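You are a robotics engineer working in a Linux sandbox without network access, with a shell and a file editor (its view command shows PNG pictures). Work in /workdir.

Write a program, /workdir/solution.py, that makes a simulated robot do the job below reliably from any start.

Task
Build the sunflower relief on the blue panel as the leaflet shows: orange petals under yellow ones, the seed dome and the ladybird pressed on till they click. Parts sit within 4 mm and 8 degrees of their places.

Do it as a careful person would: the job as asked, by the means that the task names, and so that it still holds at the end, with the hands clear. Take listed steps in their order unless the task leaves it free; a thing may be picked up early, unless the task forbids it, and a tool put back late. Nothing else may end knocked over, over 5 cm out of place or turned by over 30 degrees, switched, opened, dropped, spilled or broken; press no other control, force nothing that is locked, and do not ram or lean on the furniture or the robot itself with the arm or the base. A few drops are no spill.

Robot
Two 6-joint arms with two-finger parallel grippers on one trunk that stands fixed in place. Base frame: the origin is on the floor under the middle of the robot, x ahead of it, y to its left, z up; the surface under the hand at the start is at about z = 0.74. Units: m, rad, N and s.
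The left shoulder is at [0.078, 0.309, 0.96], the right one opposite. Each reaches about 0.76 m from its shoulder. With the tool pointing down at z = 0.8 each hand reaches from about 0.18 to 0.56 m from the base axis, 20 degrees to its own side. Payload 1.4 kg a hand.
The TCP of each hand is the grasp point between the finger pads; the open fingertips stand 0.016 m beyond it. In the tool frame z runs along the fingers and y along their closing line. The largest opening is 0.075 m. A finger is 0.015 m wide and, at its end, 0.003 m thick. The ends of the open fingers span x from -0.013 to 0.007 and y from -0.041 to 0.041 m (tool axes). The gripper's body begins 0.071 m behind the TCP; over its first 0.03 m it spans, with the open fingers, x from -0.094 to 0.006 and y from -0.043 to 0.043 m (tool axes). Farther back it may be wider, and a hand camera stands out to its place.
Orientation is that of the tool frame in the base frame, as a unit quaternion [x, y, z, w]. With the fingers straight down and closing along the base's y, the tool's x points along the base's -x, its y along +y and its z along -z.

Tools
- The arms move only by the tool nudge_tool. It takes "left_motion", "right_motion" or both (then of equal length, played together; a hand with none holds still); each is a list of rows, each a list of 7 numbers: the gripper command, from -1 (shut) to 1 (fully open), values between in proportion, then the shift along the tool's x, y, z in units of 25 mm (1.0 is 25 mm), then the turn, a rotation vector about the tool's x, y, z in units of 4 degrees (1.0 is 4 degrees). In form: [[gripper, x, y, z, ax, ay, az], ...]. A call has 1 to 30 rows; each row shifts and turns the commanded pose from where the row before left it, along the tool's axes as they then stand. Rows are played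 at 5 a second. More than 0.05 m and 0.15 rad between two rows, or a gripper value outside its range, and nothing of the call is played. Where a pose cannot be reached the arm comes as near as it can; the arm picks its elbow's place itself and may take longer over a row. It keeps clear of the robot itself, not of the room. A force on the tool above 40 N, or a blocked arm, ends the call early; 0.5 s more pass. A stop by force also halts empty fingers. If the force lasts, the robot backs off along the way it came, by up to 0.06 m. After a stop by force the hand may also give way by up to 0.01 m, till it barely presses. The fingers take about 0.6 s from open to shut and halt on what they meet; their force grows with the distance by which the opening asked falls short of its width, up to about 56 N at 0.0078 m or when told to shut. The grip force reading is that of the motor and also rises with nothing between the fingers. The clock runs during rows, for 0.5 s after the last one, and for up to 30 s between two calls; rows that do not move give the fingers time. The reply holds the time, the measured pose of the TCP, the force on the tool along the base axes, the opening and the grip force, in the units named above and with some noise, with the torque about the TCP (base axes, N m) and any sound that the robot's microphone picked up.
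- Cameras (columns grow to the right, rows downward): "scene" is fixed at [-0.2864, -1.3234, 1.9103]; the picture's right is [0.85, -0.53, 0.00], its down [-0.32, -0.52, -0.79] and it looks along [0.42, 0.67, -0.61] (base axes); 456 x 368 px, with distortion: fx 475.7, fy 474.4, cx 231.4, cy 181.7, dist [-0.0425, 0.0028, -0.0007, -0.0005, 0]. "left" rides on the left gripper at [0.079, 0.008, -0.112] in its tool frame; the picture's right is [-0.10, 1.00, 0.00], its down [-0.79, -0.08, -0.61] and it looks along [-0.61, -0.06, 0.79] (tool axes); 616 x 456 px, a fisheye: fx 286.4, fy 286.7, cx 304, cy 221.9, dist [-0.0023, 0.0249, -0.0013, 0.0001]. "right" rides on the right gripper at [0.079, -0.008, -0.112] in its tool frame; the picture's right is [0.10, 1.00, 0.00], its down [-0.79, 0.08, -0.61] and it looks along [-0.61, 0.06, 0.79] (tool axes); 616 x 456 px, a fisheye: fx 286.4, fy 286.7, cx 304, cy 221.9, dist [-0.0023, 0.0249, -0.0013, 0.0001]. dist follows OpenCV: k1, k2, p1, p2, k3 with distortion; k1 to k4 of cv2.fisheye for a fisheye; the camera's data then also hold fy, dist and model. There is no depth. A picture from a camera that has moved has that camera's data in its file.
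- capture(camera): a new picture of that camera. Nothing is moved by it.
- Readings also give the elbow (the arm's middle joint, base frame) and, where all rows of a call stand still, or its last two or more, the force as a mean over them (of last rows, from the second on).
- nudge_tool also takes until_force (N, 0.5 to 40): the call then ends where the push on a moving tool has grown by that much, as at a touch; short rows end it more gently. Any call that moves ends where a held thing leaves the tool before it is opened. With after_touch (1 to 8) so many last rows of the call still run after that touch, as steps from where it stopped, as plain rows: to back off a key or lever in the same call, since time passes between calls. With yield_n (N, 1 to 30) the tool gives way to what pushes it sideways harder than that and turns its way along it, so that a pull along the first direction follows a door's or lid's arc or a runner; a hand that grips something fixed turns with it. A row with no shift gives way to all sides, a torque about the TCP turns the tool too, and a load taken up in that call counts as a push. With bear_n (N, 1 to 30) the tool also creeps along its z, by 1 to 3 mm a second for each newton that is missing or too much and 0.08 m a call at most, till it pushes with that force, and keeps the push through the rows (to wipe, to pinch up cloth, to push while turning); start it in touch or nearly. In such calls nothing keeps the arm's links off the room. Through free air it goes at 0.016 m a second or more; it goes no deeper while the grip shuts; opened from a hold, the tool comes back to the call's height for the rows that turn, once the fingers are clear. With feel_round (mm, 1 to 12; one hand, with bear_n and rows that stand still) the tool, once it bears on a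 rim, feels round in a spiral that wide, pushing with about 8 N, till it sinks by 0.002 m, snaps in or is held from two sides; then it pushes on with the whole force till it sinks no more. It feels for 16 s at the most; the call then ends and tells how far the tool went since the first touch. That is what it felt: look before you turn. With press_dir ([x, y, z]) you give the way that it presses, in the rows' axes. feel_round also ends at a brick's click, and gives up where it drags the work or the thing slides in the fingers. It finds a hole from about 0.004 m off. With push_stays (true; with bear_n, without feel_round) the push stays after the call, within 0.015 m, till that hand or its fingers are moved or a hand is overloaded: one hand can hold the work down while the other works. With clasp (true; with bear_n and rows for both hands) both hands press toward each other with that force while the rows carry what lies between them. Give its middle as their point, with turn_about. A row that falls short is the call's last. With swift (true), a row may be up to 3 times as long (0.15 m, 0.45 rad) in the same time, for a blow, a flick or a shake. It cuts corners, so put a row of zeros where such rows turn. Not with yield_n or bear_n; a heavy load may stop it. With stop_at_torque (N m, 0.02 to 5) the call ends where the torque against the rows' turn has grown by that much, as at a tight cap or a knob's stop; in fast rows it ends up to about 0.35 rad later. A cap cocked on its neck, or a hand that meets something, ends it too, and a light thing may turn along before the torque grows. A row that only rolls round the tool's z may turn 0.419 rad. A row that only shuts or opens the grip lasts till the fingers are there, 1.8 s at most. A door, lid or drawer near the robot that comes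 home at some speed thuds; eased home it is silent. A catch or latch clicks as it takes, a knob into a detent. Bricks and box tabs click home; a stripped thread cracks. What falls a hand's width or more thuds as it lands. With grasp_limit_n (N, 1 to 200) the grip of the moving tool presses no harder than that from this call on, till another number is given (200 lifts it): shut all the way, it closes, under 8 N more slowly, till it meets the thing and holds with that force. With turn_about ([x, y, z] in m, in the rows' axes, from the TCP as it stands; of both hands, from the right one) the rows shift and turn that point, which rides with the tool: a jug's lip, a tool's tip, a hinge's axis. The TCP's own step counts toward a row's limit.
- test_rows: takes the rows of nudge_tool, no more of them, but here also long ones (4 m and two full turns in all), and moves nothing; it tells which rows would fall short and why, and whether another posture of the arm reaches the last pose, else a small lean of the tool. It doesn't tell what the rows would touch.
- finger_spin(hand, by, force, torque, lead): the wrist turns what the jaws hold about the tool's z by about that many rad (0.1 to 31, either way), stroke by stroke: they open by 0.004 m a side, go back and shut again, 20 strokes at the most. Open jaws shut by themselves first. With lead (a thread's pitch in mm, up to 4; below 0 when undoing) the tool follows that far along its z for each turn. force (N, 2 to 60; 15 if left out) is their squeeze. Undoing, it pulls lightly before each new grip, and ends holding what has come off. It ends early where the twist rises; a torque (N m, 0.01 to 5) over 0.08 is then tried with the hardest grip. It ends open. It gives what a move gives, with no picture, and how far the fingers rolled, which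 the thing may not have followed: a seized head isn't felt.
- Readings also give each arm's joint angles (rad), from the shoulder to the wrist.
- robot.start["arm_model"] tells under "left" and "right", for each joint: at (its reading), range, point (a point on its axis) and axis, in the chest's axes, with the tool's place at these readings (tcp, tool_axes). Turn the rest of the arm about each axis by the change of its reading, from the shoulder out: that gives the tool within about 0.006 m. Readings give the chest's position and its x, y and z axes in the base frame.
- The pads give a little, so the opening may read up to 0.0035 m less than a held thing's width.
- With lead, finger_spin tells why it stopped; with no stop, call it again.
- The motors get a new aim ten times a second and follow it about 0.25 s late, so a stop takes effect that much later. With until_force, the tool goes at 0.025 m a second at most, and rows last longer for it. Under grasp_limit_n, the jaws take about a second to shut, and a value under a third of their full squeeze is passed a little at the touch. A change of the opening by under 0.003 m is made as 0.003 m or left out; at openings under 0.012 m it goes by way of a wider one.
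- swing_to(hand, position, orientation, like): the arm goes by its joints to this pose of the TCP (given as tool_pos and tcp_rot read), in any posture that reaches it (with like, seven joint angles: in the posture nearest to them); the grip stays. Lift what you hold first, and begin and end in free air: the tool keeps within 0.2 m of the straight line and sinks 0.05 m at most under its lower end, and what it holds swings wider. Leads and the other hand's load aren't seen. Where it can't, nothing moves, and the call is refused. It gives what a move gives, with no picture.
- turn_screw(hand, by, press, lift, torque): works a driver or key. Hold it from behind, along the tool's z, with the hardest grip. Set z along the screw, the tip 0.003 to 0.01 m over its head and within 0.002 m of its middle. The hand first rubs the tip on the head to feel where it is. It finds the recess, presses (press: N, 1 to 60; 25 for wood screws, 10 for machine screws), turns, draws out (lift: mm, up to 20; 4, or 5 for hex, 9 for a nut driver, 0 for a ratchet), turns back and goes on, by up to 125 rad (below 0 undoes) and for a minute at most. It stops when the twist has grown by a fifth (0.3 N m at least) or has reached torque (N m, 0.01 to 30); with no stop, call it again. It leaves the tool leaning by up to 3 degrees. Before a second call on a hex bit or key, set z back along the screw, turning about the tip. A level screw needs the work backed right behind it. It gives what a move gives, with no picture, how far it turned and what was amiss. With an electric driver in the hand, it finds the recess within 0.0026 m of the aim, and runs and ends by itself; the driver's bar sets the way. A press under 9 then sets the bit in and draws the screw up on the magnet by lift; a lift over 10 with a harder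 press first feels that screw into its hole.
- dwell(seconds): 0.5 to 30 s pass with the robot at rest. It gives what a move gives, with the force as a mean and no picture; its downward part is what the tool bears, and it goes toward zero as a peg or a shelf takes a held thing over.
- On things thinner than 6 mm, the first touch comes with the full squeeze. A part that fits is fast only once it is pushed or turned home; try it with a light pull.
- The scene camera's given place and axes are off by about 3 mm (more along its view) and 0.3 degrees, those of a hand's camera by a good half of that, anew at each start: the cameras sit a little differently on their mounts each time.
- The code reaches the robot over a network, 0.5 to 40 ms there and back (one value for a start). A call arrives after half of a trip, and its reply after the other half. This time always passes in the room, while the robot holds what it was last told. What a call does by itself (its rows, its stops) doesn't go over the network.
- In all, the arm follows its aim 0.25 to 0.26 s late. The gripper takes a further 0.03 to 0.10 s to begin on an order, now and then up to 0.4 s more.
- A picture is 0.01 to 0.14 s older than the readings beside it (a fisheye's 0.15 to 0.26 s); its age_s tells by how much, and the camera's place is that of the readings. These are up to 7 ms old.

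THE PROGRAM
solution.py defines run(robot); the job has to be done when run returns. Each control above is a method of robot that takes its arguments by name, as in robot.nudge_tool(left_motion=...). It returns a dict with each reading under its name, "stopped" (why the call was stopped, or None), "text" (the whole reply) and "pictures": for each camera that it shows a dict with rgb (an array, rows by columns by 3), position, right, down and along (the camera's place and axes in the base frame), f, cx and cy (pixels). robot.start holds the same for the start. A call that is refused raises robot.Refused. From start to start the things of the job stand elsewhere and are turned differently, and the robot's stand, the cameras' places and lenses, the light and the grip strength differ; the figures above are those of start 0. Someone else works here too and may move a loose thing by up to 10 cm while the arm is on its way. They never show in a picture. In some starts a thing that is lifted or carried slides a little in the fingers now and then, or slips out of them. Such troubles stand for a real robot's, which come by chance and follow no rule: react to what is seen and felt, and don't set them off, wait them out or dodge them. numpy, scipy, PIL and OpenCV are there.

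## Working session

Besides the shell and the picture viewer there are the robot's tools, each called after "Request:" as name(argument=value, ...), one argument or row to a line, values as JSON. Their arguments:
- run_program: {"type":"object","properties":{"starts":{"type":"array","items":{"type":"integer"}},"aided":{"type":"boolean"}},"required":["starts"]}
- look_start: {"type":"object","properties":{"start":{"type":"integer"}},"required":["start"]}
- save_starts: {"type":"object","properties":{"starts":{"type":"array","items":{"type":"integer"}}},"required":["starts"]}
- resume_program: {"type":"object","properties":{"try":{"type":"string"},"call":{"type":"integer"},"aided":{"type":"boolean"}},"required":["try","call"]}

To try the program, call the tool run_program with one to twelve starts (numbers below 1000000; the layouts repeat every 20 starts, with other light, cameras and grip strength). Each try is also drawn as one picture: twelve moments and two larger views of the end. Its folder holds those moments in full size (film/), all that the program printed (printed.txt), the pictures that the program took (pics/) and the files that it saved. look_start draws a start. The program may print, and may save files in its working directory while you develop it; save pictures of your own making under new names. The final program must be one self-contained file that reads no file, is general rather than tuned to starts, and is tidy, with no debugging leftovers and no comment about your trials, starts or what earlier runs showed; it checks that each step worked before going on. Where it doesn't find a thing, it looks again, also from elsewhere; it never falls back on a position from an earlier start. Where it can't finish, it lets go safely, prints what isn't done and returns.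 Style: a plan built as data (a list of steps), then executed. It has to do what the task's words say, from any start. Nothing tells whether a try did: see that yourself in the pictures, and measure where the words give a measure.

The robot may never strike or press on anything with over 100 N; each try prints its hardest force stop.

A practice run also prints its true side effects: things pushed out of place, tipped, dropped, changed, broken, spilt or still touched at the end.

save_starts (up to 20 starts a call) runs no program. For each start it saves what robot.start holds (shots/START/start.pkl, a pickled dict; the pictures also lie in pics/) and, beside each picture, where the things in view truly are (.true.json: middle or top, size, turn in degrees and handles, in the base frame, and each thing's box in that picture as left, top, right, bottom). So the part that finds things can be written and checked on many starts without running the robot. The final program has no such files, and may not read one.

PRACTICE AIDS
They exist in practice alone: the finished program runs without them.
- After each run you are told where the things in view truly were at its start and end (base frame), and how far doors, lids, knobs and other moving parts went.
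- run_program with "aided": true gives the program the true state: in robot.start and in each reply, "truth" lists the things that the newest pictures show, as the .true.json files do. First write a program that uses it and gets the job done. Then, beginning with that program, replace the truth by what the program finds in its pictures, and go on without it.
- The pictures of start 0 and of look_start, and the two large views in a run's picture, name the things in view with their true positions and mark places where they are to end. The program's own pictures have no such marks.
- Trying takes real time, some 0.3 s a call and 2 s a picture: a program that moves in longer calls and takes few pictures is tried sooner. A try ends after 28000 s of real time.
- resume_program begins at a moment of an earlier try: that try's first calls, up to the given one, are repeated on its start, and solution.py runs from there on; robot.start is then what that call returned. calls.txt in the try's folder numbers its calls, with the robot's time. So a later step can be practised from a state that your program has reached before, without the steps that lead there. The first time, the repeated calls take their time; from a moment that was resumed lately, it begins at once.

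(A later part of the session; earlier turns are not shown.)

```bash
cd /workdir && cat src/d_arm.py src/f_plan.py
```

```text
# ---------------------------------------------------------------- arms

# Joints, the same for both arms: heading, shoulder, elbow, wrist pitch, wrist lean and roll.
UPPER_ARM, FOREARM, FOREARM_KINK = 264.0, np.hypot(245, 60), np.arctan2(60, 245)
SHOULDER_OUT, WRIST_DROP, WRIST_TO_TCP = 20.0, 74.0, np.array([44, 0, 166.3])
LOWEST = np.array([-2.5, -1.53, 0.25, -1.53, -1.53, -2.05])
HIGHEST = np.array([2.5, 2.05, 2.8, 1.53, 1.53, 2.05])
STIFFNESS = np.array([80e3, 80e3, 80e3, 10e3, 10e3, 10e3])  # N mm per rad
FULL_OPENING = 75.0
SHELF_MIDDLE, SHELF_HALF, ROOT_RADIUS = np.array([0, 0, 825.5]), np.array([154, 428, 28]), 60  # the robot's own body


class Trouble(Exception):
    """Something didn't go as meant, so the builder has to look again and plan anew."""


def attitude(heading, pitch, lean, roll):
    return turn([0, 0, heading]) @ turn([0, -pitch, 0]) @ turn([lean, 0, 0]) @ DOWN @ turn([0, 0, roll])


class Arm:
    """One arm. Its methods take and give true poses: the readings, put right by its calibration."""

    def __init__(self, robot, side):
        self.robot, self.side = robot, side
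        self.root = np.array([60.0, 300.0 if side == 'left' else -300.0, 960.0])
        self.errors = np.zeros(7)  # of the six joint readings and of the height
        self.gain = np.ones(3, np.float32)  # of the camera's colours
        self.clicked = False
        self.take(robot.start)
        self.aim, self.opening = self.read, FULL_OPENING
        self.lens = self.lens_as_read = inv(self.read) @ View(robot.start['pictures'][side]).cam

    def take(self, reply):
        value = lambda name: reply[f'{self.side}_{name}']
        self.read = frame(Rotation.from_quat(value('tcp_rot')).as_matrix(), np.array(value('tool_pos')) * 1e3)
        self.width, self.angles = value('width') * 1e3, value('joint angles')
        self.force = np.array(reply.get(f'{self.side}_mean force', value('ft_force')))
        self.clicked |= any(sound in str(reply.get('heard')) for sound in ('snap', 'click'))

    def links(self, joints):
        """The places of the elbow and the wrist, and the tool's pose."""
        heading, shoulder, elbow, wrist, lean, roll = joints
        pitch = np.pi - shoulder - elbow - FOREARM_KINK - wrist
        way = lambda slope: np.array([np.sin(slope) * np.cos(heading), np.sin(slope) * np.sin(heading), np.cos(slope)])
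        middle = self.root + SHOULDER_OUT * way(np.pi / 2) + UPPER_ARM * way(shoulder)
        end = middle + FOREARM * way(shoulder + elbow)
        rot = attitude(heading, pitch, lean, roll)
        return middle, end, frame(rot, end + WRIST_DROP * way(np.pi - pitch) + rot @ WRIST_TO_TCP)

    def joints(self, pose):
        """The joints that give this pose; the elbow's angle is negative where the arm is too short."""
        wrist = pose[:3, 3] - pose[:3, :3] @ WRIST_TO_TCP - self.root
        heading = np.arctan2(wrist[1], wrist[0])
        along = turn([0, 0, -heading]) @ pose[:3, 2]
        lean, pitch = np.arcsin(along[1]), np.arctan2(along[0], -along[2])
        out = np.hypot(*wrist[:2]) - WRIST_DROP * np.sin(pitch) - SHOULDER_OUT
        up = wrist[2] + WRIST_DROP * np.cos(pitch)
        cosine = (out ** 2 + up ** 2 - UPPER_ARM ** 2 - FOREARM ** 2) / (2 * UPPER_ARM * FOREARM)
        elbow = np.arccos(max(cosine, -1)) if cosine < 1 else 1 - cosine
        shoulder = np.arctan2(out, up) - np.arctan2(FOREARM * np.sin(elbow), UPPER_ARM + FOREARM * np.cos(elbow))
        x = attitude(heading, pitch, lean, 0).T @ pose[:3, 0]
        return np.array([heading, shoulder, elbow, np.pi - pitch - shoulder - elbow - FOREARM_KINK, lean,
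                         np.arctan2(x[1], x[0])])

    def posed(self, readings, nudge=0.0):
        """The tool's true pose when the joints read so."""
        errors = self.errors + nudge
        return raised(self.links(readings + errors[:6])[2], errors[6])

    def truly(self, read, nudge=0.0):
        return self.posed(self.joints(read), nudge)

    def readings(self, pose):
        """What the joints read when the tool truly has this pose."""
        return self.joints(raised(pose, -self.errors[6])) - self.errors[:6]

    def room(self, pose):
        """How far (rad) the joints stay from their limits at this pose."""
        joints = self.readings(pose)
        return min((joints - LOWEST).min(), (HIGHEST - joints).min())

    def intrusion(self, pose, balls):
        """How far these balls, which ride on the tool, come within the margin that the arm keeps from the robot's body."""
        middles = apply(self.links(self.readings(pose))[2], balls[:, :3])
        beyond = abs(middles - SHELF_MIDDLE) - SHELF_HALF
        to_shelf = np.linalg.norm(beyond.clip(0), axis=1) + beyond.max(1).clip(None, 0)
        to_root = np.linalg.norm((middles - self.root)[:, :2], axis=1) - ROOT_RADIUS
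        return (balls[:, 3] + 4 - np.minimum(to_shelf, to_root)).max()

    @property
    def pose(self):
        return self.truly(self.read)

    @property
    def lag(self):
        """How far the joints rest behind their aim."""
        return self.joints(self.aim) - self.joints(self.read)

    def posture(self, heading, radius, height, pitch=0.0, lean=0.0, roll=0.0):
        """The tool's pose from its place around the arm's root and its attitude in degrees."""
        place = [*(self.root[:2] + radius * np.array([np.cos(heading * DEG), np.sin(heading * DEG)])), height]
        return frame(attitude(*np.radians([heading, pitch, lean, roll])), place)

    def path(self, start, joints, stride):
        """Poses along a joint move, which is bent to change its height evenly; a short one is made straight."""
        first, end = self.joints(start), self.links(joints)[2]
        length = np.linalg.norm(end[:3, 3] - start[:3, 3])
        count = int(max(1.2 * length / stride, np.linalg.norm(joints - first) / 0.1) + 1)
        even = slice(0 if length < 150 else 2, 3)
        for share in np.arange(1, count + 1) / count:
            pose = self.links(first + share * (joints - first))[2]
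            pose[even, 3] = start[even, 3] + share * (end[even, 3] - start[even, 3])
            yield pose

    def row(self, aim):
        step, self.aim = untwist(inv(self.aim) @ aim), aim
        return [2 * self.opening / FULL_OPENING - 1, *(step[:3] / 25).tolist(), *(step[3:] / DEG / 4).tolist()]

    def call(self, control, **arguments):
        try:
            return getattr(self.robot, control)(**arguments)
        except self.robot.Refused as refusal:
            raise Trouble(f'{control} was refused: {refusal}') from None

    def play(self, rows, rest):
        """Plays the rows and lets the arm come to rest."""
        rows = rows + [self.row(self.aim)] * rest
        for first in range(0, len(rows), 30):
            reply = self.call('nudge_tool', **{f'{self.side}_motion': rows[first:first + 30]})
            self.take(reply)
            if reply['stopped'] or 'out of reach' in reply['text']:
                self.take(self.call('dwell', seconds=1.0))
                self.aim = self.read
                raise Trouble(f'the {self.side} arm stopped: {reply["stopped"] or "out of reach"}')

    def give(self, pose, force):
        """How far the soft joints have to be aimed beyond this pose for the fingertips to exert this force (N)."""
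        joints = self.readings(pose)
        tips = np.array([apply(self.posed(joints, nudge), [0, 0, 17]) for nudge in np.eye(7) * 1e-4])
        return (tips[:6] - apply(self.posed(joints), [0, 0, 17])) @ force / 1e-4 / STIFFNESS

    def move(self, *poses, stride=30.0, lag=0.0, force=(0, 0, 0), rest=2):
        """Through these poses at so many mm a row, with the joints aimed beyond them by the lag and for the force."""
        aims = (self.readings(pose) + lag + self.give(pose, force) for pose in poses)
        self.play([self.row(aim) for joints in aims for aim in self.path(self.aim, joints, stride)], rest)

    def feel_round(self):
        """Bears down lightly and feels round till the part in the hand sinks."""
        down = (self.aim[:3, :3].T @ [0, 0, -1]).tolist()
        rows = {f'{self.side}_motion': [self.row(self.aim)] * 3}
        reply = self.call('nudge_tool', **rows, bear_n=5, feel_round=4, press_dir=down)
        log('feel', str(reply['stopped'])[30:90], [v for k, v in reply.items() if 'first touch' in k])
        self.take(reply)
        self.restate_aim()

    def set_opening(self, opening):
        self.opening = float(np.clip(opening, 0, FULL_OPENING))
        self.play([], rest=3)

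    def restate_aim(self):
        """Gives the arm its present pose outright, for a stop or a press leaves its aim unknown."""
        self.aim = self.read
        self.take(self.call('swing_to', hand=self.side, position=(self.aim[:3, 3] / 1e3).tolist(), like=list(self.angles),
                            orientation=Rotation.from_matrix(self.aim[:3, :3]).as_quat().tolist()))

    def look(self):
        view = View(self.call('capture', camera=self.side)['pictures'][self.side], self.gain)
        view.arm, view.read, view.width = self, view.cam @ inv(self.lens_as_read), round(self.width * 4) / 4
        return self.register(view)

    def register(self, view):
        """Gives a view the camera's pose and the hand as the calibration now has them."""
        view.tool = self.truly(view.read)
        view.cam, view.hand = view.tool @ self.lens, (hand_model(view.width), view.tool)
        return view



# ---------------------------------------------------------------- choosing moves and routes

# A way for an arm to hold a part at a pose. grip: the tool's pose in the part's frame. seat: where it is seated, if so.
Hold = namedtuple('Hold', 'cost arm grip width pose opening seat', defaults=[0, None])
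# action: the builder's method that takes the thing from one hold to the other. way: the number of the arm and the grip.
Move = namedtuple('Move', 'cost action thing way take leave')

GAPS, SNUG, SHUT = (8, 6, 4, 2.5), (2.5,), (0.1,)  # beside each open finger: to take a part, to leave it, to press
BEARINGS = range(0, 360, 30)
PIN_GRIP, PIN_WIDTH = FLOWER @ flat(z=22), 10.1
RAKES = ((0, 35, 0), (0, 45, 0), (0, 45, 60), (0, 55, 90), (0, 60, 90), (20, 50, 70), (-20, 50, 70))  # turn, pitch and roll


def cheapest(options):
    return min(options, key=lambda option: option.cost)


def dearer(option, extra):
    return option._replace(cost=option.cost + extra)


def strain(arm, tool):
    """How awkward a pose of the tool is for the joints; infinite if they can't take it and rise from it."""
    above = raised(tool, 30)
    room = min(arm.room(tool), arm.room(above))
    if room < 0.05:
        return np.inf
    joints = arm.readings(above)
    return 2 * max(0, 0.25 - room) + max(0, 0.8 - joints[2]) + 0.05 * abs(joints[5]) + (180 - tilt_of(tool)) / 150


def hold(arm, grip, width, pose, terrain, gaps=GAPS):
    """The hold with the widest of the gaps that there is room for, and its cost."""
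    tool, options = pose @ grip, [Hold(np.inf, arm, grip, width, pose)]
    cost = strain(arm, tool)
    for gap in gaps if cost < np.inf else ():
        opening = min(width + 2 * gap, FULL_OPENING)
        depth = terrain.overlap(apply(tool, hand_points(opening))) - 2.5
        if tool[0, 3] < 340:
            depth = max(depth, *(arm.intrusion(raised(tool, height), hand_balls(opening)) for height in (0, 30)))
        if depth < 12:
            options.append(Hold(cost + 0.3 * (gaps[0] / gap - 1) + (depth > 0) * (4 + depth / 4), arm, grip, width, pose, opening))
        if depth <= 0:
            break
    return cheapest(options)


def grazing(grip):
    """The cost of a grip from which the hand's camera sees the part at a low angle."""
    return (max(0, np.arcsin(-grip[2, 0]) / DEG - 8) / 24) ** 3


def outward(arm, pose):
    return np.r_[unit(pose[:2, 3] - arm.root[:2]), 0]


class Planner:
    """Chooses the next move toward filling these seats: straight in, by way of a free spot, or a drag into reach."""

    def __init__(self, bench, kind, seats):
        self.bench, self.kind, self.seats = bench, kind, seats
        self.stray = next((thing for thing in bench.at_hand(kind) if thing.astray), None)
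        self.terrain = Terrain(bench, but=self.stray)

    def holds(self, pose, terrain, gaps=GAPS):
        """For each arm and grip, the best hold of the part at this pose."""
        return [cheapest(hold(arm, *grip, pose @ turned, terrain, gaps) for turned in self.kind.turns)
                for arm, grip in product(self.bench.arms, self.kind.grips)]

    def seatings(self):
        """For each arm and grip, the best seat."""
        options = [[dearer(option, seat.reluctance(way) + grazing(option.grip))._replace(seat=seat)
                    for way, option in enumerate(self.holds(self.bench.panel.pose @ seat.pose, self.terrain, SNUG))]
                   for seat in self.seats]
        return [cheapest(same_way) for same_way in zip(*options)]

    def spots(self):
        """A sample of the poses at which a part can be laid down."""
        for margin in (20, 12, 6):
            spots = list(self.terrain.free_spots(self.kind, self.bench.kit_area, margin))
            picked = np.random.default_rng(0).permutation(len(spots))[:200 // len(self.kind.turns)]
            yield from (spots[i] for i in picked)
            if len(spots) > 40:
                return

    def relayings(self, seatings):
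        """For each arm and grip, the best spot to lay the part down at, counting its way on to a seat."""
        options = [[dearer(option, np.inf) for option in seatings]]
        for spot in self.spots():
            holds = self.holds(spot, self.terrain)
            onward = min(take.cost + leave.cost for take, leave in zip(holds, seatings))
            options.append([dearer(option, 1 + onward) for option in holds])
        return [cheapest(same_way) for same_way in zip(*options)]

    def touches(self, thing, terrain):
        """Holds with shut fingers, their pads on the part or their tips behind it, and the bearings they can pull it at."""
        kind, body = self.kind, apply(thing.pose, self.kind.points)
        for arm, along in product(self.bench.arms, np.linspace(-0.7, 0.7, 5) * kind.radius):
            out = outward(arm, thing.pose)
            heading, point = np.arctan2(out[1], out[0]), apply(thing.pose, [along, 0, 0])
            styles = [(attitude(heading + yaw * DEG, pitch * DEG, 0, 0), point + [0, 0, kind.height], 0, BEARINGS)
                      for yaw, pitch in product(range(-120, 121, 30), (-20, 0, 20, 35, 45)) if kind.height < 10]
            for bearing in (bearing for bearing in BEARINGS if flat(yaw=bearing)[:3, 0] @ out < -0.15):
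                ahead, aside, _ = ((body - point) @ flat(yaw=bearing)[:3, :3]).T
                depth = -ahead[abs(aside) < 6].min(initial=0)
                behind = point + apply(flat(yaw=bearing), [-depth - 7, 0, 3])
                styles += [(attitude(heading + yaw * DEG, pitch * DEG, 0, side * roll * DEG), behind, depth / 25, [bearing])
                           for (yaw, pitch, roll), side in product(RAKES, (1, -1)) if roll or side > 0]
            for rot, tip, cost, bearings in styles:
                touch = hold(arm, inv(thing.pose) @ fingertip_at(rot, tip, 1), 0, thing.pose, terrain, SHUT)
                yield dearer(touch, cost + abs(along) / 20), bearings

    def drags(self, thing, terrain):
        """Drags that leave the thing easier to take."""
        @lru_cache(None)
        def outlook(bearing, length):
            """Where the thing gets to, and the cost of what it bumps into and of taking it there."""
            poses = [flat(*apply(flat(yaw=bearing), [part, 0, 0])) @ thing.pose for part in range(length, 0, -20)]
            depths = np.array([terrain.overlap(apply(pose, self.kind.underside * [1.1, 1.3, 1])) for pose in poses])
            near, far = sorted(np.linalg.norm(poses[0][:2, 3] - arm.root[:2]) for arm in self.bench.arms)
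            prospect = min(cheapest(self.holds(poses[0], terrain)).cost, 3 + max(0, near - 540) / 25 + (far - near) / 80)
            return poses[0], prospect + (depths > 2).sum() + length / 500 if depths.max() < 10 else np.inf

        touches = [(dearer(touch, thing.reluctance(-1 - i)), -1 - i, bearings)
                   for i, (touch, bearings) in enumerate(self.touches(thing, terrain)) if touch.cost < np.inf]
        touches.sort(key=lambda entry: entry[0].cost)
        for touch, way, bearings in touches[:12] + touches[12:120:4]:
            for bearing in bearings:
                worst = touch.cost
                for length in range(20, 181 if len(bearings) > 1 else 81, 20):
                    pose, cost = outlook(bearing, length)
                    end = hold(touch.arm, touch.grip, 0, pose, terrain, SHUT)
                    worst = max(worst, end.cost)
                    if worst + cost == np.inf:
                        break
                    yield Move(2.5 + worst + cost + (length == 20), 'drag', thing, way, touch, end._replace(cost=cost))

    def shifts(self):
        """Ways to draw the panel along by its middle pin, if it lies so that none of the seats is easy to get at."""
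        panel, around = self.bench.panel, Terrain(self.bench, but=self.bench.panel)
        ease = lambda pose: min(cheapest(self.holds(pose @ seat.pose, around, SNUG)).cost for seat in self.seats)
        if ease(panel.pose) < 3:
            return
        take = cheapest(hold(arm, PIN_GRIP @ flat(yaw=yaw) @ tilted, PIN_WIDTH, panel.pose, self.terrain)
                        for arm, yaw, tilted in product(self.bench.arms, BEARINGS, TILTED))
        under = lambda pose: (Terrain.read(around.heights, apply(pose, PANEL.underside[::7])) - TABLE_Z).clip(0)
        for bearing, length in product(range(0, 360, 45), (25, 40)):
            pose = flat(*apply(flat(yaw=bearing), [length, 0, 0])) @ panel.pose
            bumps = max(0, under(pose).sum() - under(panel.pose).sum()) / 150
            cost = take.cost + strain(take.arm, pose @ take.grip) + ease(pose) + bumps + length / 50
            yield Move(cost + panel.reluctance(0), 'shift', panel, 0, take, take._replace(pose=pose))

    def next_move(self):
        """The best move, or None if there is no part at hand that can be moved."""
        for seat in self.seats if self.stray else ():
            goal = self.bench.panel.pose @ seat.pose
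            if self.stray.matches(self.kind, goal, 4) and not seat.tries['confirm']:
                leave = cheapest(self.holds(self.kind.like(goal, self.stray.pose), self.terrain, SNUG))._replace(seat=seat)
                return Move(0, 'confirm', self.stray, 0, leave, leave)
        things = [self.stray] if self.stray else self.bench.at_hand(self.kind)[:len(self.seats)]
        terrains = {thing: Terrain(self.bench, but=thing) for thing in things}
        takes = {thing: self.holds(thing.pose, terrain) for thing, terrain in terrains.items()}

        def carries(action, leaves):
            return [Move(take.cost + leave.cost + thing.reluctance(way), action, thing, way, take, leave)
                    for thing in takes for way, (take, leave) in enumerate(zip(takes[thing], leaves))]

        if not takes:
            return None
        seatings = self.seatings()
        move, least = cheapest(carries('seat', seatings)), cheapest(seatings).cost
        shift = min(self.shifts(), key=lambda shift: shift.cost, default=None) if least > 3 else None
        if shift and shift.cost < min(least, 12):
            return shift
        if move.cost > least + 1.2:
            move = cheapest([move, *carries('relay', self.relayings(seatings))])
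        for thing in things:
            if move.cost > least + 3.5:
                move = cheapest([move, *(dearer(drag, least) for drag in self.drags(thing, terrains[thing]))])
        return move if move.cost < 30 else None

    def set_down(self, held):
        """The best hold near by at which to lay down a part that is held so."""
        options = [hold(held.arm, held.grip, held.width, spot @ turned, self.terrain)
                   for spot in self.spots() for turned in self.kind.turns]
        return cheapest([dearer(held, np.inf), *(dearer(option, apart(option.pose, held.arm.pose) / 300) for option in options)])


def over(arm, pose, height, radius=np.inf):
    """The pose lifted till the TCP is that high, drawn in to the radius or as the arm needs, and eased off the limits."""
    out, elbow = outward(arm, pose), min(0.5, arm.readings(pose)[2])
    beyond = max(0, (pose[:3, 3] - arm.root) @ out - radius)
    lifted = flat(*(-beyond * out[:2]), max(0, height - pose[2, 3])) @ pose
    for _ in range(50):
        if arm.readings(lifted)[2] >= elbow:
            break
        lifted = flat(*(-3 * out)) @ lifted
    margin = np.clip(arm.room(pose), 0.03, 0.1)
    return arm.posed(arm.readings(lifted).clip(LOWEST + margin, HIGHEST - margin))


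def route(arm, terrain, goal, load):
    """Poses that take the tool, with a load made of these points, up, across and down to the goal."""
    start, ways, opening = arm.pose, [], round(arm.opening)
    points, balls = np.vstack([hand_points(opening), load]), np.vstack([hand_balls(opening), level(load, 15)])
    if np.linalg.norm(untwist(inv(start) @ goal) * [1, 1, 1, 100, 100, 100]) < 25:
        return [goal]
    near, wide = cv2.dilate(terrain.heights, square(3)), cv2.dilate(terrain.wary, square(15)) + 20

    def risk(pose):
        """Counts most where the arm would touch or fall short, a little where it comes close."""
        elbow, wrist, _ = arm.links(arm.joints(pose))
        body = np.vstack([apply(pose, points), np.linspace(elbow, wrist, 8) - [0, 0, 50]])
        touch, close = ((terrain.read(heights, body) - body[:, 2]).max() for heights in (near, wide))
        lacks = np.clip([touch, close, arm.intrusion(pose, balls), 1000 * (0.01 - arm.room(pose))], 0, 20)
        return lacks @ [10, 0.5, 10, 10]

    for height, radius in product((825, 850, 900, 940, 980), (np.inf, 430, 320, 250)):
        way = [over(arm, start, height), over(arm, start, height, radius), over(arm, goal, height, radius), over(arm, goal, height)]
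        way = [*(way[::3] if radius == np.inf else way), goal]
        legs = [sum(map(risk, arm.path(a, arm.joints(b), 15))) for a, b in zip([start, *way], way)]
        ways.append((sum(legs) + (height - 825) / 10 + (radius < np.inf) * 10, way))
        if not any(legs[1:-1]):
            break
    return min(ways, key=lambda entry: entry[0])[1]
```

```bash
cd /workdir && cat src/a_geom.py src/b_models.py; cat exp/dbg.py exp/e10.py exp/e11.py dev/chk.py
```

```text
"""Builds the sunflower relief with two arms, guided by the hand cameras.

Lengths are in mm, poses are 4x4 matrices in the base frame. Every thing has a model made of convex
solids; its pose is found by laying the model's outline on the edges in a picture.
"""
from collections import Counter, namedtuple
from functools import lru_cache
from itertools import product

import cv2
import numpy as np
from scipy.optimize import linprog
from scipy.spatial import ConvexHull
from scipy.spatial.transform import Rotation

DEG = np.pi / 180


# ---------------------------------------------------------------- geometry

def frame(rot=np.eye(3), pos=(0, 0, 0)):
    pose = np.eye(4)
    pose[:3, :3], pose[:3, 3] = rot, pos
    return pose


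def turn(vector):
    return cv2.Rodrigues(np.array(vector, float))[0]


def inv(pose):
    return frame(pose[:3, :3].T, -pose[:3, :3].T @ pose[:3, 3])


def apply(pose, points):
    return np.asarray(points) @ pose[:3, :3].T + pose[:3, 3]


def flat(x=0.0, y=0.0, z=0.0, yaw=0.0):
    """A level pose; yaw in degrees."""
    return frame(turn([0, 0, yaw * DEG]), [x, y, z])


def twist(six):
    return frame(turn(six[3:]), six[:3])


def untwist(pose):
    return np.r_[pose[:3, 3], Rotation.from_matrix(pose[:3, :3]).as_rotvec()]


def adjoint(pose):
    """Carries a twist from the pose's own frame into the frame that it is given in."""
    rot = pose[:3, :3]
    return np.block([[rot, np.cross(pose[:3, 3], rot.T).T], [np.zeros((3, 3)), rot]])


def yaw_of(pose):
    return np.arctan2(pose[1, 0] - pose[0, 1], pose[0, 0] + pose[1, 1]) / DEG


def tilt_of(pose):
    return np.arccos(np.clip(pose[2, 2], -1, 1)) / DEG


def raised(pose, height):
    return flat(z=height) @ pose


def levelled(pose, height):
    return flat(pose[0, 3], pose[1, 3], height, yaw_of(pose))


def apart(a, b):
    """Distance between two poses as seen from above."""
    return np.linalg.norm(a[:2, 3] - b[:2, 3])


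def unit(vector):
    return vector / (np.linalg.norm(vector, axis=-1, keepdims=True) + 1e-12)


def spread(x, y, z, about_x, about_y, about_z):
    """Standard deviations of a pose along and about its own axes, from mm and degrees."""
    return np.array([x, y, z, about_x * DEG, about_y * DEG, about_z * DEG])


# ---------------------------------------------------------------- models

COLOURS = np.array([(70, 66, 60), (130, 180, 215), (185, 145, 80), (225, 115, 30), (235, 190, 25),
                    (72, 140, 30), (135, 82, 28), (48, 26, 18), (200, 25, 20), (20, 21, 23)], float)
GREY, BLUE, WOOD, ORANGE, YELLOW, GREEN, TAN, BROWN, RED, BLACK = range(10)


class Solid:
    """A convex body of one colour. One that isn't traced only hides what lies behind it."""

    def __init__(self, points, colour, traced=True):
        hull = ConvexHull(points)
        self.points, self.colour, self.traced = hull.points[hull.vertices], colour, traced
        self.planes = np.unique(hull.equations.round(4), axis=0)

    def hit(self, eye, rays):
        """The distance at which each ray enters."""
        slope = rays @ self.planes[:, :3].T + 1e-12
        distance = -(self.planes[:, :3] @ eye + self.planes[:, 3]) / slope
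        enter, leave = np.where(slope < 0, distance, 0).max(1), np.where(slope > 0, distance, np.inf).min(1)
        return np.where(enter < leave, enter, np.inf)

    def rim(self, eye):
        """The corners that make up the silhouette, in order."""
        to = unit(self.points - eye)
        axis = unit(to.max(0) + to.min(0))
        first = unit(np.cross(axis, [0.3, 0.9, 0.1]))
        picture = 1e3 * to @ np.c_[first, np.cross(axis, first)] / np.maximum(to @ axis, 1e-3)[:, None]
        return self.points[cv2.convexHull(picture.astype(np.float32), returnPoints=False)[:, 0]]


class Model:
    def __init__(self, solids, lines=()):
        self.solids, self.lines = solids, lines
        self.centres = np.array([(solid.points.min(0) + solid.points.max(0)) / 2 for solid in solids])
        self.radii = np.array([np.linalg.norm(np.ptp(solid.points, axis=0)) / 2 for solid in solids])

    def outline(self, eye, step):
        """Points on the silhouettes and printed lines, a step (rad) apart, their directions and which are printed."""
        loops = [(solid.rim(eye), False) for solid in self.solids if solid.traced]
        points, ways, printed = [], [], []
        for loop, is_printed in loops + [(line, True) for line in self.lines]:
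            sides = np.roll(loop, -1, 0) - loop
            angles = np.linalg.norm(unit(loop + sides - eye) - unit(loop - eye), axis=1) + 1e-9
            ends = np.cumsum(angles)
            marks = np.arange(step / 2, ends[-1], step * (2 if is_printed or ends[-1] > 2 else 1))
            i = np.searchsorted(ends, marks)
            points.append(loop[i] + (1 - (ends[i] - marks) / angles[i])[:, None] * sides[i])
            ways.append(unit(sides[i]))
            printed.append(np.full(len(i), is_printed))
        return np.vstack(points), np.vstack(ways), np.concatenate(printed)


def level(xy, z):
    return np.c_[xy, np.full(len(xy), z)]


def stack(*layers):
    return np.vstack([level(xy, z) for xy, z in layers])


def rect(length, width):
    return np.array([[1, 1], [-1, 1], [-1, -1], [1, -1]]) * [length / 2, width / 2]


def circle(diameter, corners=20):
    angles = np.arange(corners) * 2 * np.pi / corners
    return np.c_[np.cos(angles), np.sin(angles)] * diameter / 2


def mirrored(half):
    half = np.array(half, float)
    return np.vstack([half * [1, -1], half[half[:, 1] > 0][::-1]])


def lathe(*layers):
    return stack(*[(circle(diameter), z) for diameter, z in layers])


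def tab(height):
    return stack((rect(10, 3), 0), (rect(10, 3), height - 1), (rect(9.4, 1.6), height))


def pin(diameter, height, chamfer):
    return lathe((diameter, 0), (diameter, height - 1.85), (diameter - 2 * chamfer, height))


# The panel's frame: the middle of its face, x toward the flower.
TABLE_Z, PANEL_Z = 740.0, 752.0
FLOWER = flat(50.2, 0)
PETAL_TAB = flat(23, 0)
LEAF_TABS = (flat(-124.04, 25.72, 0, 80.06), flat(-111.45, -25.37, 0, -75.83))
STEM_PINS = (flat(-132.5, 2.17), flat(-33.36, -2.1))
LADYBIRD_PIN = flat(-47.9, -75.06)
PRINTED_PETAL = ((13.04, 4.18), (39.6, 13.36), (52, 15.4), (64, 14.55), (76.07, 10.56), (86.64, 5.28), (93.83, 0))
PRINTED_LEAF = ((-11.94, 5.13), (-5.87, 13.26), (5.08, 19.68), (19.07, 21.13), (32.9, 17.7), (47.2, 10.53), (62, 0))


def panel_model():
    face = rect(310, 220)
    rib = stack((rect(34, 5.9), 0), (rect(34, 5.9), 9.1)) + [45, 0, 0]
    wood = [apply(FLOWER, pin(10.1, 34.5, 1.2)), apply(LADYBIRD_PIN, pin(6.1, 6.85, 0.55))]
    wood += [apply(at, tab(8)) for at in LEAF_TABS] + [apply(at, pin(4.1, 7.2, 0.5)) for at in STEM_PINS]
    lines = [apply(at, level(mirrored(PRINTED_LEAF), 0)) for at in LEAF_TABS]
    for angle in range(0, 360, 60):
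        upper, lower = FLOWER @ flat(yaw=angle), FLOWER @ flat(yaw=angle + 30)
        wood += [apply(upper, rib), apply(upper @ PETAL_TAB, tab(17)), apply(lower @ PETAL_TAB, tab(8))]
        lines.append(apply(lower, level(mirrored(PRINTED_PETAL), 0)))
    t = np.linspace(0, 1, 17)
    middle = np.c_[-149.28 + 132.39 * t, 2.93 * np.sin(2 * np.pi * t)]
    lines.append(level(np.vstack([middle - [0, 6.37], middle[::-1] + [0, 6.37]]), 0))
    slab = [Solid(stack((face, 0), (face, -0.05)), BLUE),
            Solid(stack((face, -0.05), (face, TABLE_Z - PANEL_Z)), WOOD, traced=False)]
    return Model(slab + [Solid(points, WOOD) for points in wood], lines)


def plate(half, bevel):
    """A flat part from half of its outline, with its upper and lower edges broken."""
    rim = mirrored(half)
    before, after = (unit(d)[:, ::-1] * [-1, 1] for d in (rim - np.roll(rim, 1, 0), np.roll(rim, -1, 0) - rim))
    inner = rim + bevel * (before + after) / (1 + (before * after).sum(1))[:, None]
    return stack((inner, 0), (rim, 1), (rim, 7.6), (inner, 8.35))


def stem_pieces():
    t = np.linspace(0, 1, 13)
    middle = np.c_[131.8 * (t - 0.5), 2.93 * np.sin(2 * np.pi * t)]
    quad = lambda a, b, side: np.array([a - [0, side], b - [0, side], b + [0, side], a + [0, side]])
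    return [stack((quad(a, b, 6.45), 0), (quad(a, b, 6.45), 7.1), (quad(a, b, 5.7), 8.45))
            for a, b in zip(middle, middle[1:])]


def finger_pieces(width):
    """Both fingers in the tool's frame, at this opening."""
    tip, knee, heel, root = (level([(6.5, inner), (back, inner), (back, outer), (6.5, outer)], z)
                             for z, back, inner, outer in ((16, -6, 0, 2.76), (-10.5, -30.5, 0.6, 7.47),
                                                           (-48.4, -57.4, 3.7, 23.2), (-70, -75, 3.7, 23.4)))
    return [(np.vstack(layers) + [0, width / 2, 0]) * [1, side, 1]
            for side in (1, -1) for layers in ((tip, knee), (knee, heel, root))]


@lru_cache(None)
def hand_model(width):
    body = stack((rect(102, 134) - [43, 0], -67), (rect(102, 134) - [43, 0], -170))
    return Model([Solid(points, BLACK) for points in finger_pieces(width)] + [Solid(body, BLACK, traced=False)])


def surface(corners, spacing):
    """Points about so far apart all over the convex body with these corners."""
    hull, found = ConvexHull(corners), []
    for triangle in hull.points[hull.simplices]:
        n = int(2 * np.ptp(triangle, axis=0).max() / spacing) + 1
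        i, j = np.nonzero(np.tri(n + 1)[::-1])
        found.append(np.c_[i, j, n - i - j] @ triangle / n)
    points = np.vstack([hull.points, *found])
    return points[np.unique((points / spacing).round(), axis=0, return_index=True)[1]]


BALL = lathe((0.8, -0.92), (1.7, -0.5), (2, 0), (1.7, 0.5), (0.8, 0.92))
HAND_BULK = np.vstack([surface(stack((rect(112, 94), -66), (rect(112, 94), -101)) - [44, 0, 0], 10),
                       surface(stack((rect(120, 110), -101), (rect(120, 110), -125)) - [44, 0, 0], 14),
                       surface(lathe((90, -125), (90, -240)) - [44, 0, 0], 18), surface(34 * BALL + [86, 0, -121], 10)])


@lru_cache(None)
def hand_points(opening):
    """The hand's surface with a margin, in the tool's frame."""
    fingers = [surface(piece + [0, 0, TIP_EXTRA], spacing) for piece, spacing in zip(finger_pieces(opening + 3), (3, 8) * 2)]
    return np.vstack([*fingers, HAND_BULK])


@lru_cache(None)
def hand_balls(opening):
    """The balls (middle and radius) that the arm keeps clear of the robot's own body, in the tool's frame."""
    finger = np.array([(0, 0, 0, 17), (0, 11.5, -37, 17), (1, 18, -57, 16), (-43, 0, -55, 35), (-84, 14, -60, 21)])
    half = np.vstack([finger + [0, opening / 2, 0, 0], (-2, 28, -70, 19), (-80, 31, -80, 21), (88, 4, -124, 26)])
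    return np.vstack([half, half * [1, -1, 1, 1]])


TIP_EXTRA = 1.8  # the fingers touch this much beyond their visible ends
SHUT_FINGERS = np.vstack([surface(piece + [0, 0, TIP_EXTRA], 1.0) for piece in finger_pieces(0)[::2]])


def fingertip_at(rot, point, band):
    """The tool's pose in which the fingers' lowest band (so many mm high) is centred over the point and down to it."""
    face = SHUT_FINGERS @ rot.T
    lowest = face[:, 2].min()
    return frame(rot, point - np.r_[face[face[:, 2] < lowest + band, :2].mean(0), lowest])


class Kind:
    """A kind of thing.

    count: how many the kit has. model: it lies on its base at z = 0. hues, saturation, values: its range of colour.
    symmetry: the turn (degrees) that leaves it the same, 0 if it is round.
    grips: for each way to hold it, the place along x, the width and the turn. sockets: where it takes a tab or a pin.
    """

    def __init__(self, name, count, model, hues, saturation, symmetry, grips=(), sockets=((0, 0),), values=(0.6, 99)):
        self.name, self.count, self.model, self.symmetry = name, count, model, symmetry
        self.hues, self.saturation, self.values, self.sockets = hues, saturation, values, level(sockets, 0)
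        self.slot = sockets[0][0] if len(sockets) == 1 else 0
        corners = np.vstack([solid.points for solid in model.solids])
        self.radius, self.height = np.linalg.norm(corners[:, :2], axis=1).max(), corners[:, 2].max()
        self.points = np.vstack([surface(solid.points, max(5, self.radius / 10)) for solid in model.solids])
        cells = np.argwhere(self.footprint(0, int(self.radius), 2.0))[:, ::-1]
        self.underside = level(2.0 * (cells - int(self.radius)), 0)
        self.turns = [flat(yaw=yaw) for yaw in range(0, 360, symmetry or 30)]
        self.grips = [(flat(x, yaw=yaw + way) @ tilted, width) for x, width, yaw in grips
                      for way in ((0, 180) if symmetry == 360 else (0,)) for tilted in TILTED]

    def like(self, pose, other):
        """The pose, turned by the kind's symmetry to lie most like the other."""
        yaw = yaw_of(inv(pose) @ other)
        return pose @ flat(yaw=self.symmetry * round(yaw / self.symmetry) if self.symmetry else yaw)

    def footprint(self, yaw, size, grid):
        """The thing from above, on a square of so many cells from its middle to its edge."""
        mask = np.zeros((2 * size + 1, 2 * size + 1), np.uint8)
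        for solid in self.model.solids:
            paint(mask, apply(flat(yaw=yaw), solid.points)[:, :2] / grid + size, 1)
        return mask


def paint(image, cells, value):
    cv2.fillConvexPoly(image, cv2.convexHull((cells * 16).round().astype(np.int32)), float(value), shift=4)


def coloured(colour, *pieces):
    return Model([Solid(points, colour) for points in pieces])


def ladybird_pattern():
    """Points on the ladybird's shell, the ways they face, and which of them are black."""
    scales, heights = np.array(LADYBIRD_LAYERS + ((0, 15.3),)).T
    rings = np.arange(0.6, 4.9, 0.2)
    layers = zip(np.interp(rings, range(len(scales)), scales), np.interp(rings, range(len(scales)), heights))
    points = stack(*[(circle(scale, 72), z) for scale, z in layers]) * LADYBIRD_SIZE + LADYBIRD_MIDDLE
    spots = np.array([(-6.3, 5.4, 12.2), (5.2, 5.7, 12.3), (-1.3, 10, 9)])
    on_spot = np.linalg.norm(np.c_[points[:, 0], abs(points[:, 1]), points[:, 2]][:, None] - spots, axis=2).min(1) < 1.6
    return points, unit(points - [0, 0, 4]), on_spot | (abs(points[:, 1]) < 0.35) | (points[:, 0] > 10.5)


DOWN = np.diag([-1.0, 1.0, -1.0])
TILTED = [fingertip_at(turn([0, -tilt * DEG, 0]) @ DOWN, np.zeros(3), 5) for tilt in (0, -10, -20, -30, 10, 20, 30, 40)]

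PETAL_SHAPE = plate(((-40, 4.24), (-27, 8.74), (-14, 13.18), (-7, 14.69), (0, 15.41), (7, 15), (14, 13.55),
                     (21, 11.12), (28, 8.01), (35, 4.11), (40.06, 0)), 0.75)
LEAF_SHAPE = plate(((-36.5, 4.56), (-34, 8.68), (-30, 13.21), (-25, 16.95), (-19, 19.54), (-12, 20.7), (-5, 20.85),
                    (2, 19.53), (10, 16.81), (20, 11.78), (29, 5.94), (36.67, 0)), 1.0)
RING_SHAPE = stack((circle(57.7, 32), 0), (circle(58, 32), 7.1), (circle(56.1, 32), 8.4))
DOME_SHAPE = lathe((33.9, 0), (34.4, 8.4), (31, 12), (24.1, 14.4), (12, 16.5))
LADYBIRD_LAYERS = ((0.95, 0), (1, 6.9), (0.9, 10.55), (0.7, 12.7), (0.35, 14.9))
LADYBIRD_SIZE, LADYBIRD_MIDDLE = (24.5, 21.5, 1), (-0.45, 0, 0)
LADYBIRD_HEAD = lathe((0.9, 0), (1, 3.2), (0.9, 6.4), (0.65, 8.6), (0.3, 9.8)) * [8.9, 12.5, 1] + [9.8, 0, 0]
LADYBIRD_MODEL = Model([Solid(lathe(*LADYBIRD_LAYERS) * LADYBIRD_SIZE + LADYBIRD_MIDDLE, RED), Solid(LADYBIRD_HEAD, BLACK)])
LADYBIRD_PATTERN = ladybird_pattern()

PANEL = Kind('panel', 1, panel_model(), (180, 240), 0.15, 360)
STEM = Kind('stem', 1, coloured(GREEN, *stem_pieces()), (65, 125), 0.2, 180, [(0, 12.8, -7.9)], ((-49.6, 2.1), (49.6, -2.1)))
LEAF = Kind('leaf', 2, coloured(GREEN, LEAF_SHAPE), (60, 125), 0.25, 360, [(-8, 41.7, 0)], ((-24.56, 0),))
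ORANGE_PETAL = Kind('orange petal', 6, coloured(ORANGE, PETAL_SHAPE), (8, 36), 0.4, 360, [(2.5, 30.8, 0)], ((-30, 0),))
YELLOW_PETAL = Kind('yellow petal', 6, coloured(YELLOW, PETAL_SHAPE), (38, 64), 0.4, 360, [(1.5, 30.8, 0)], ((-30, 0),))
RING = Kind('seed ring', 1, coloured(TAN, RING_SHAPE), (12, 52), 0.4, 0, [(0, 58, 0)])
DOME = Kind('seed dome', 1, coloured(BROWN, DOME_SHAPE), (-25, 40), 0.27, 0, [(0, 34.3, 0)], values=(0, 1.15))
LADYBIRD = Kind('ladybird', 1, LADYBIRD_MODEL, (-20, 14), 0.5, 360, [(-0.5, 21.4, 0), (0.8, 27, 90)])
SLAB = Model(PANEL.model.solids[:2])
PARTS = (STEM, LEAF, ORANGE_PETAL, YELLOW_PETAL, RING, DOME, LADYBIRD)



import pickle,time,traceback
np.set_printoptions(precision=1,suppress=True,linewidth=170)
def six(T): u=untwist(T); return np.r_[u[:3],u[3:]/DEG]
class Rec:
    def __init__(s,robot): s.r=robot; s.start=robot.start; s.log=[]; s.Refused=robot.Refused
    def __getattr__(s,n):
        def f(**k):
            r=getattr(s.r,n)(**k); s.log.append((n,k,r)); return r
        return f
REC=[]; LINES=[]; say=print
def log(*a): LINES.append(' '.join(map(str,(len(REC[0].log),)+a)))
def print(*a): log('!!',*a); say(len(REC[0].log),*a)
job=run
def run(robot):
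    REC[:]=[Rec(robot)]; LINES.clear(); t=time.process_time()
    try: job(REC[0])
    except Exception: print(traceback.format_exc()[-900:])
    say('calls',len(REC[0].log),'cpu',round(time.process_time()-t))
    open('log.txt','w').write('\n'.join(LINES)+'\n'); pickle.dump((robot.start,REC[0].log),open('log.pkl','wb'))

# end views for the truth of ring, dome and ladybird
BUILDERS=[]; _init=Builder.__init__
def _init2(s,r): _init(s,r); BUILDERS[:]=[s]
Builder.__init__=_init2; _job=job
def job(robot):
    _job(robot); b=BUILDERS[0]; arm=b.arms[0]; P=b.bench.panel.pose
    for at,look in (((-48,-60),-60),((30,0),0)):
        for pitch in (0,15,30):
            tool=P@flat(*at,108,look)@frame(turn([0,-pitch*DEG,0])@DOWN,[60,0,0])
            if arm.room(tool)>.05 and Terrain(b.bench).overlap(apply(tool,hand_points(75)))<-10:
                try: b.travel(arm,tool); arm.look()
                except Trouble: pass
                break
    b.park()

# drops: the jaws open for a moment in some carries
RNG=[]; _get=Rec.__getattr__
def _get2(s,n):
    f=_get(s,n)
    def g(**k):
        if not RNG: RNG.append(np.random.default_rng(int(s.start['right_tool_pos'][0]*1e4)))
        key=next((a for a in k if a.endswith('_motion')),None); b=BUILDERS[0] if BUILDERS else None
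        if n=='nudge_tool' and b and b.held and 'bear_n' not in k and len(k[key])>=9 and k[key][0][0]==-1 and b.arm.width>8 and np.abs(np.array(k[key])[:,1:4]).max()>.5 and RNG[0].random()<DROPS:
            rows=[list(r) for r in k[key]]; i=int(RNG[0].choice([RNG[0].integers(0,len(rows)-2),len(rows)-3]))
            for r in rows[i:i+3]: r[0]=2*(b.arm.width+8)/75-1
            k[key]=rows; log('DROP',i,len(rows)); r=f(**k); return f(**{key:[[-1,0,0,0,0,0,0]]*2})
        return f(**k)
    return g
Rec.__getattr__=_get2; DROPS=.16
# final offsets from logged truth (aided runs) + digest
from ds import *
import glob,re
from collections import Counter
KN={'flower stem':STEM,'green leaf':LEAF,'orange petal':ORANGE_PETAL,'yellow petal':YELLOW_PETAL,'seed ring':RING,'seed dome':DOME,'ladybird':LADYBIRD}
for d in sorted(sum((glob.glob(f'/workdir/runs/{a}*') for a in sys.argv[1:]),[]),key=lambda d:(d[:17],int(d.split('start')[1]))):
    try: st,log=pickle.load(open(d+'/log.pkl','rb'))
    except Exception: print(d,'no log'); continue
    last={}; P=None
    for i,(n,k,r) in enumerate(log):
        T=r.get('truth') or []
        for t in T:
            if 'panel' in t['name']: P=tpose(t)
        if not any('panel' in t['name'] for t in T): continue
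        for t in T:
            kind=next((v for a,v in KN.items() if a in t['name']),None)
            if kind is None: continue
            pose=inv(P)@tpose(t); step=[s for s in PLAN if s.kind is kind][0]
            for j,seat in enumerate(step.seats):
                if apart(seat,pose)<12:
                    o=inv(seat)@kind.like(pose,seat); last[kind.name,j]=(np.hypot(*o[:2,3]),yaw_of(o),t['foot_top_z'][0]*1e3-752-seat[2,3],t['tilt'],i)
    txt=open(d+'/log.txt').read(); c=Counter(re.findall(r'== .* (seat|relay|drag) ',txt)); c['feel']=txt.count(' feel '); c['search']=txt.count(' search ')
    big=[v for k,v in last.items() if k[0] not in('seed ring','seed dome','ladybird')]
    print(d[14:],len(last),'max xy %.1f yaw %.1f z %.1f tilt %d'%tuple(np.abs(np.array(big or [[0]*5]))[:,:4].max(0)),*[f'{n[-4:]} {np.round(last[n,0],1)}' for n in('seed ring','seed dome','ladybird') if (n,0) in last],dict(c))
```

```bash
cd /workdir && ls runs | tail -20; ls runs/024_start1015 runs/025_start1118; cat dev/ds.py | head -40; cat runs/024_start1015/printed.txt | tail -20
```

```text
023_start11
023_start12
023_start14
023_start16
023_start4
023_start9
024_start1015
024_start2017
024_start3018
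024_start4019
024_start5009
024_start6004
024_start7001
024_start8002
025_start1118
025_start1219
025_start1300
025_start1412
025_start1513
025_start1610
runs/024_start1015:
calls.txt
film
film.png
log.pkl
log.txt
pics
printed.txt
solution.py

runs/025_start1118:
calls.txt
film
film.png
log.pkl
log.txt
pics
printed.txt
solution.py
from lib import *
import pickle,time,sys
np.set_printoptions(precision=2,suppress=True,linewidth=170)
par5,poses5=pickle.load(open('/workdir/dev/cal5.pkl','rb'))
def tpose(t):
    if 'panel' in t['name']: return flat(t['centre'][0]*1e3,t['centre'][1]*1e3,752,t['yaw']+90)
    return flat(t['centre'][0]*1e3,t['centre'][1]*1e3,740,t['yaw']+90*('stem' in t['name']))
def dataset(s):
    st,L=pickle.load(open(f'/workdir/runs/005_start{s}/log.pkl','rb'))
    P=tpose([t for t in st['truth'] if 'panel' in t['name']][0]); out=[]
    for i,(r,k) in enumerate(L):
        v=View(k['pictures']['right']); v.read=v.cam; v.cam=P@inv(poses5[s,i]); v.r=r; out.append(v)
    return st,P,out
def tile(v,M,w=(45,25),sc=7,g=1.3):
    gx,gy=np.meshgrid(np.arange(-w[0],w[0],1/sc),np.arange(w[1],-w[1],-1/sc)); return np.clip(sample(v.rgb,v.project(apply(M,np.stack([gx,gy,0*gx],-1))),cv2.INTER_CUBIC)*g,0,255).astype(np.uint8)[...,::-1].copy()
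def crop(v,p,r=25,sc=6,gam=.7,pts=None):
    u=v.project(np.array(p,float)); M=np.array([[1/sc,0,u[0]-r],[0,1/sc,u[1]-r]])
    im=cv2.warpAffine(v.rgb,M,(2*r*sc,2*r*sc),flags=cv2.INTER_CUBIC|cv2.WARP_INVERSE_MAP)
    im=(255*(im.clip(0,255)/255)**gam).astype(np.uint8)[...,::-1].copy()
    if pts is not None:
        for q in (v.project(pts)-u+r)*sc: cv2.circle(im,(int(round(q[0])),int(round(q[1]))),1,(255,0,255),-1)
    return im[::-1,::-1]
def mont(tiles,n,out='/workdir/v/a.png'):
    tiles=list(tiles)
    while len(tiles)%n: tiles.append(tiles[0]*0)
    cv2.imwrite(out,np.vstack([np.hstack(tiles[i:i+n]) for i in range(0,len(tiles),n)]))
def handmask(v):
    cv2.fillPoly(v.free,[np.array([[222,165],[242,165],[232,295],[362,300],[362,178],[385,178],[485,300],[430,456],[170,456],[105,300]])],0)
class Replay:
    def __init__(s,path): s.start,s.log=pickle.load(open(path,'rb')); s.i=0
    def __getattr__(s,n):
        def f(**k):
            while s.log[s.i][0]!=n: s.i+=1
            s.i+=1; return s.log[s.i-1][2]
        return f
def surveyed(path):
    robot=Replay(path); arms=[Arm(robot,s) for s in ('right','left')]; B=Bench(arms); views=[]
    for n,k,r in robot.log:
        if len(views)==(16 if path.split("/")[-2]>"013" else 13 if path.split("/")[-2]>"011" else 12): break
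        if n=='nudge_tool':
38 the stem is not where it was seen; looking again
47 the stem is not where it was seen; looking again
56 the stem is not where it was seen; looking again
65 the left arm stopped: out of reach; looking again
74 the stem is not where it was seen; looking again
83 the stem is not where it was seen; looking again
111 the stem is not where it was seen; looking again
337 the orange petal is not where it was seen; looking again
724 The sunflower is built.
calls 724 cpu 125
```

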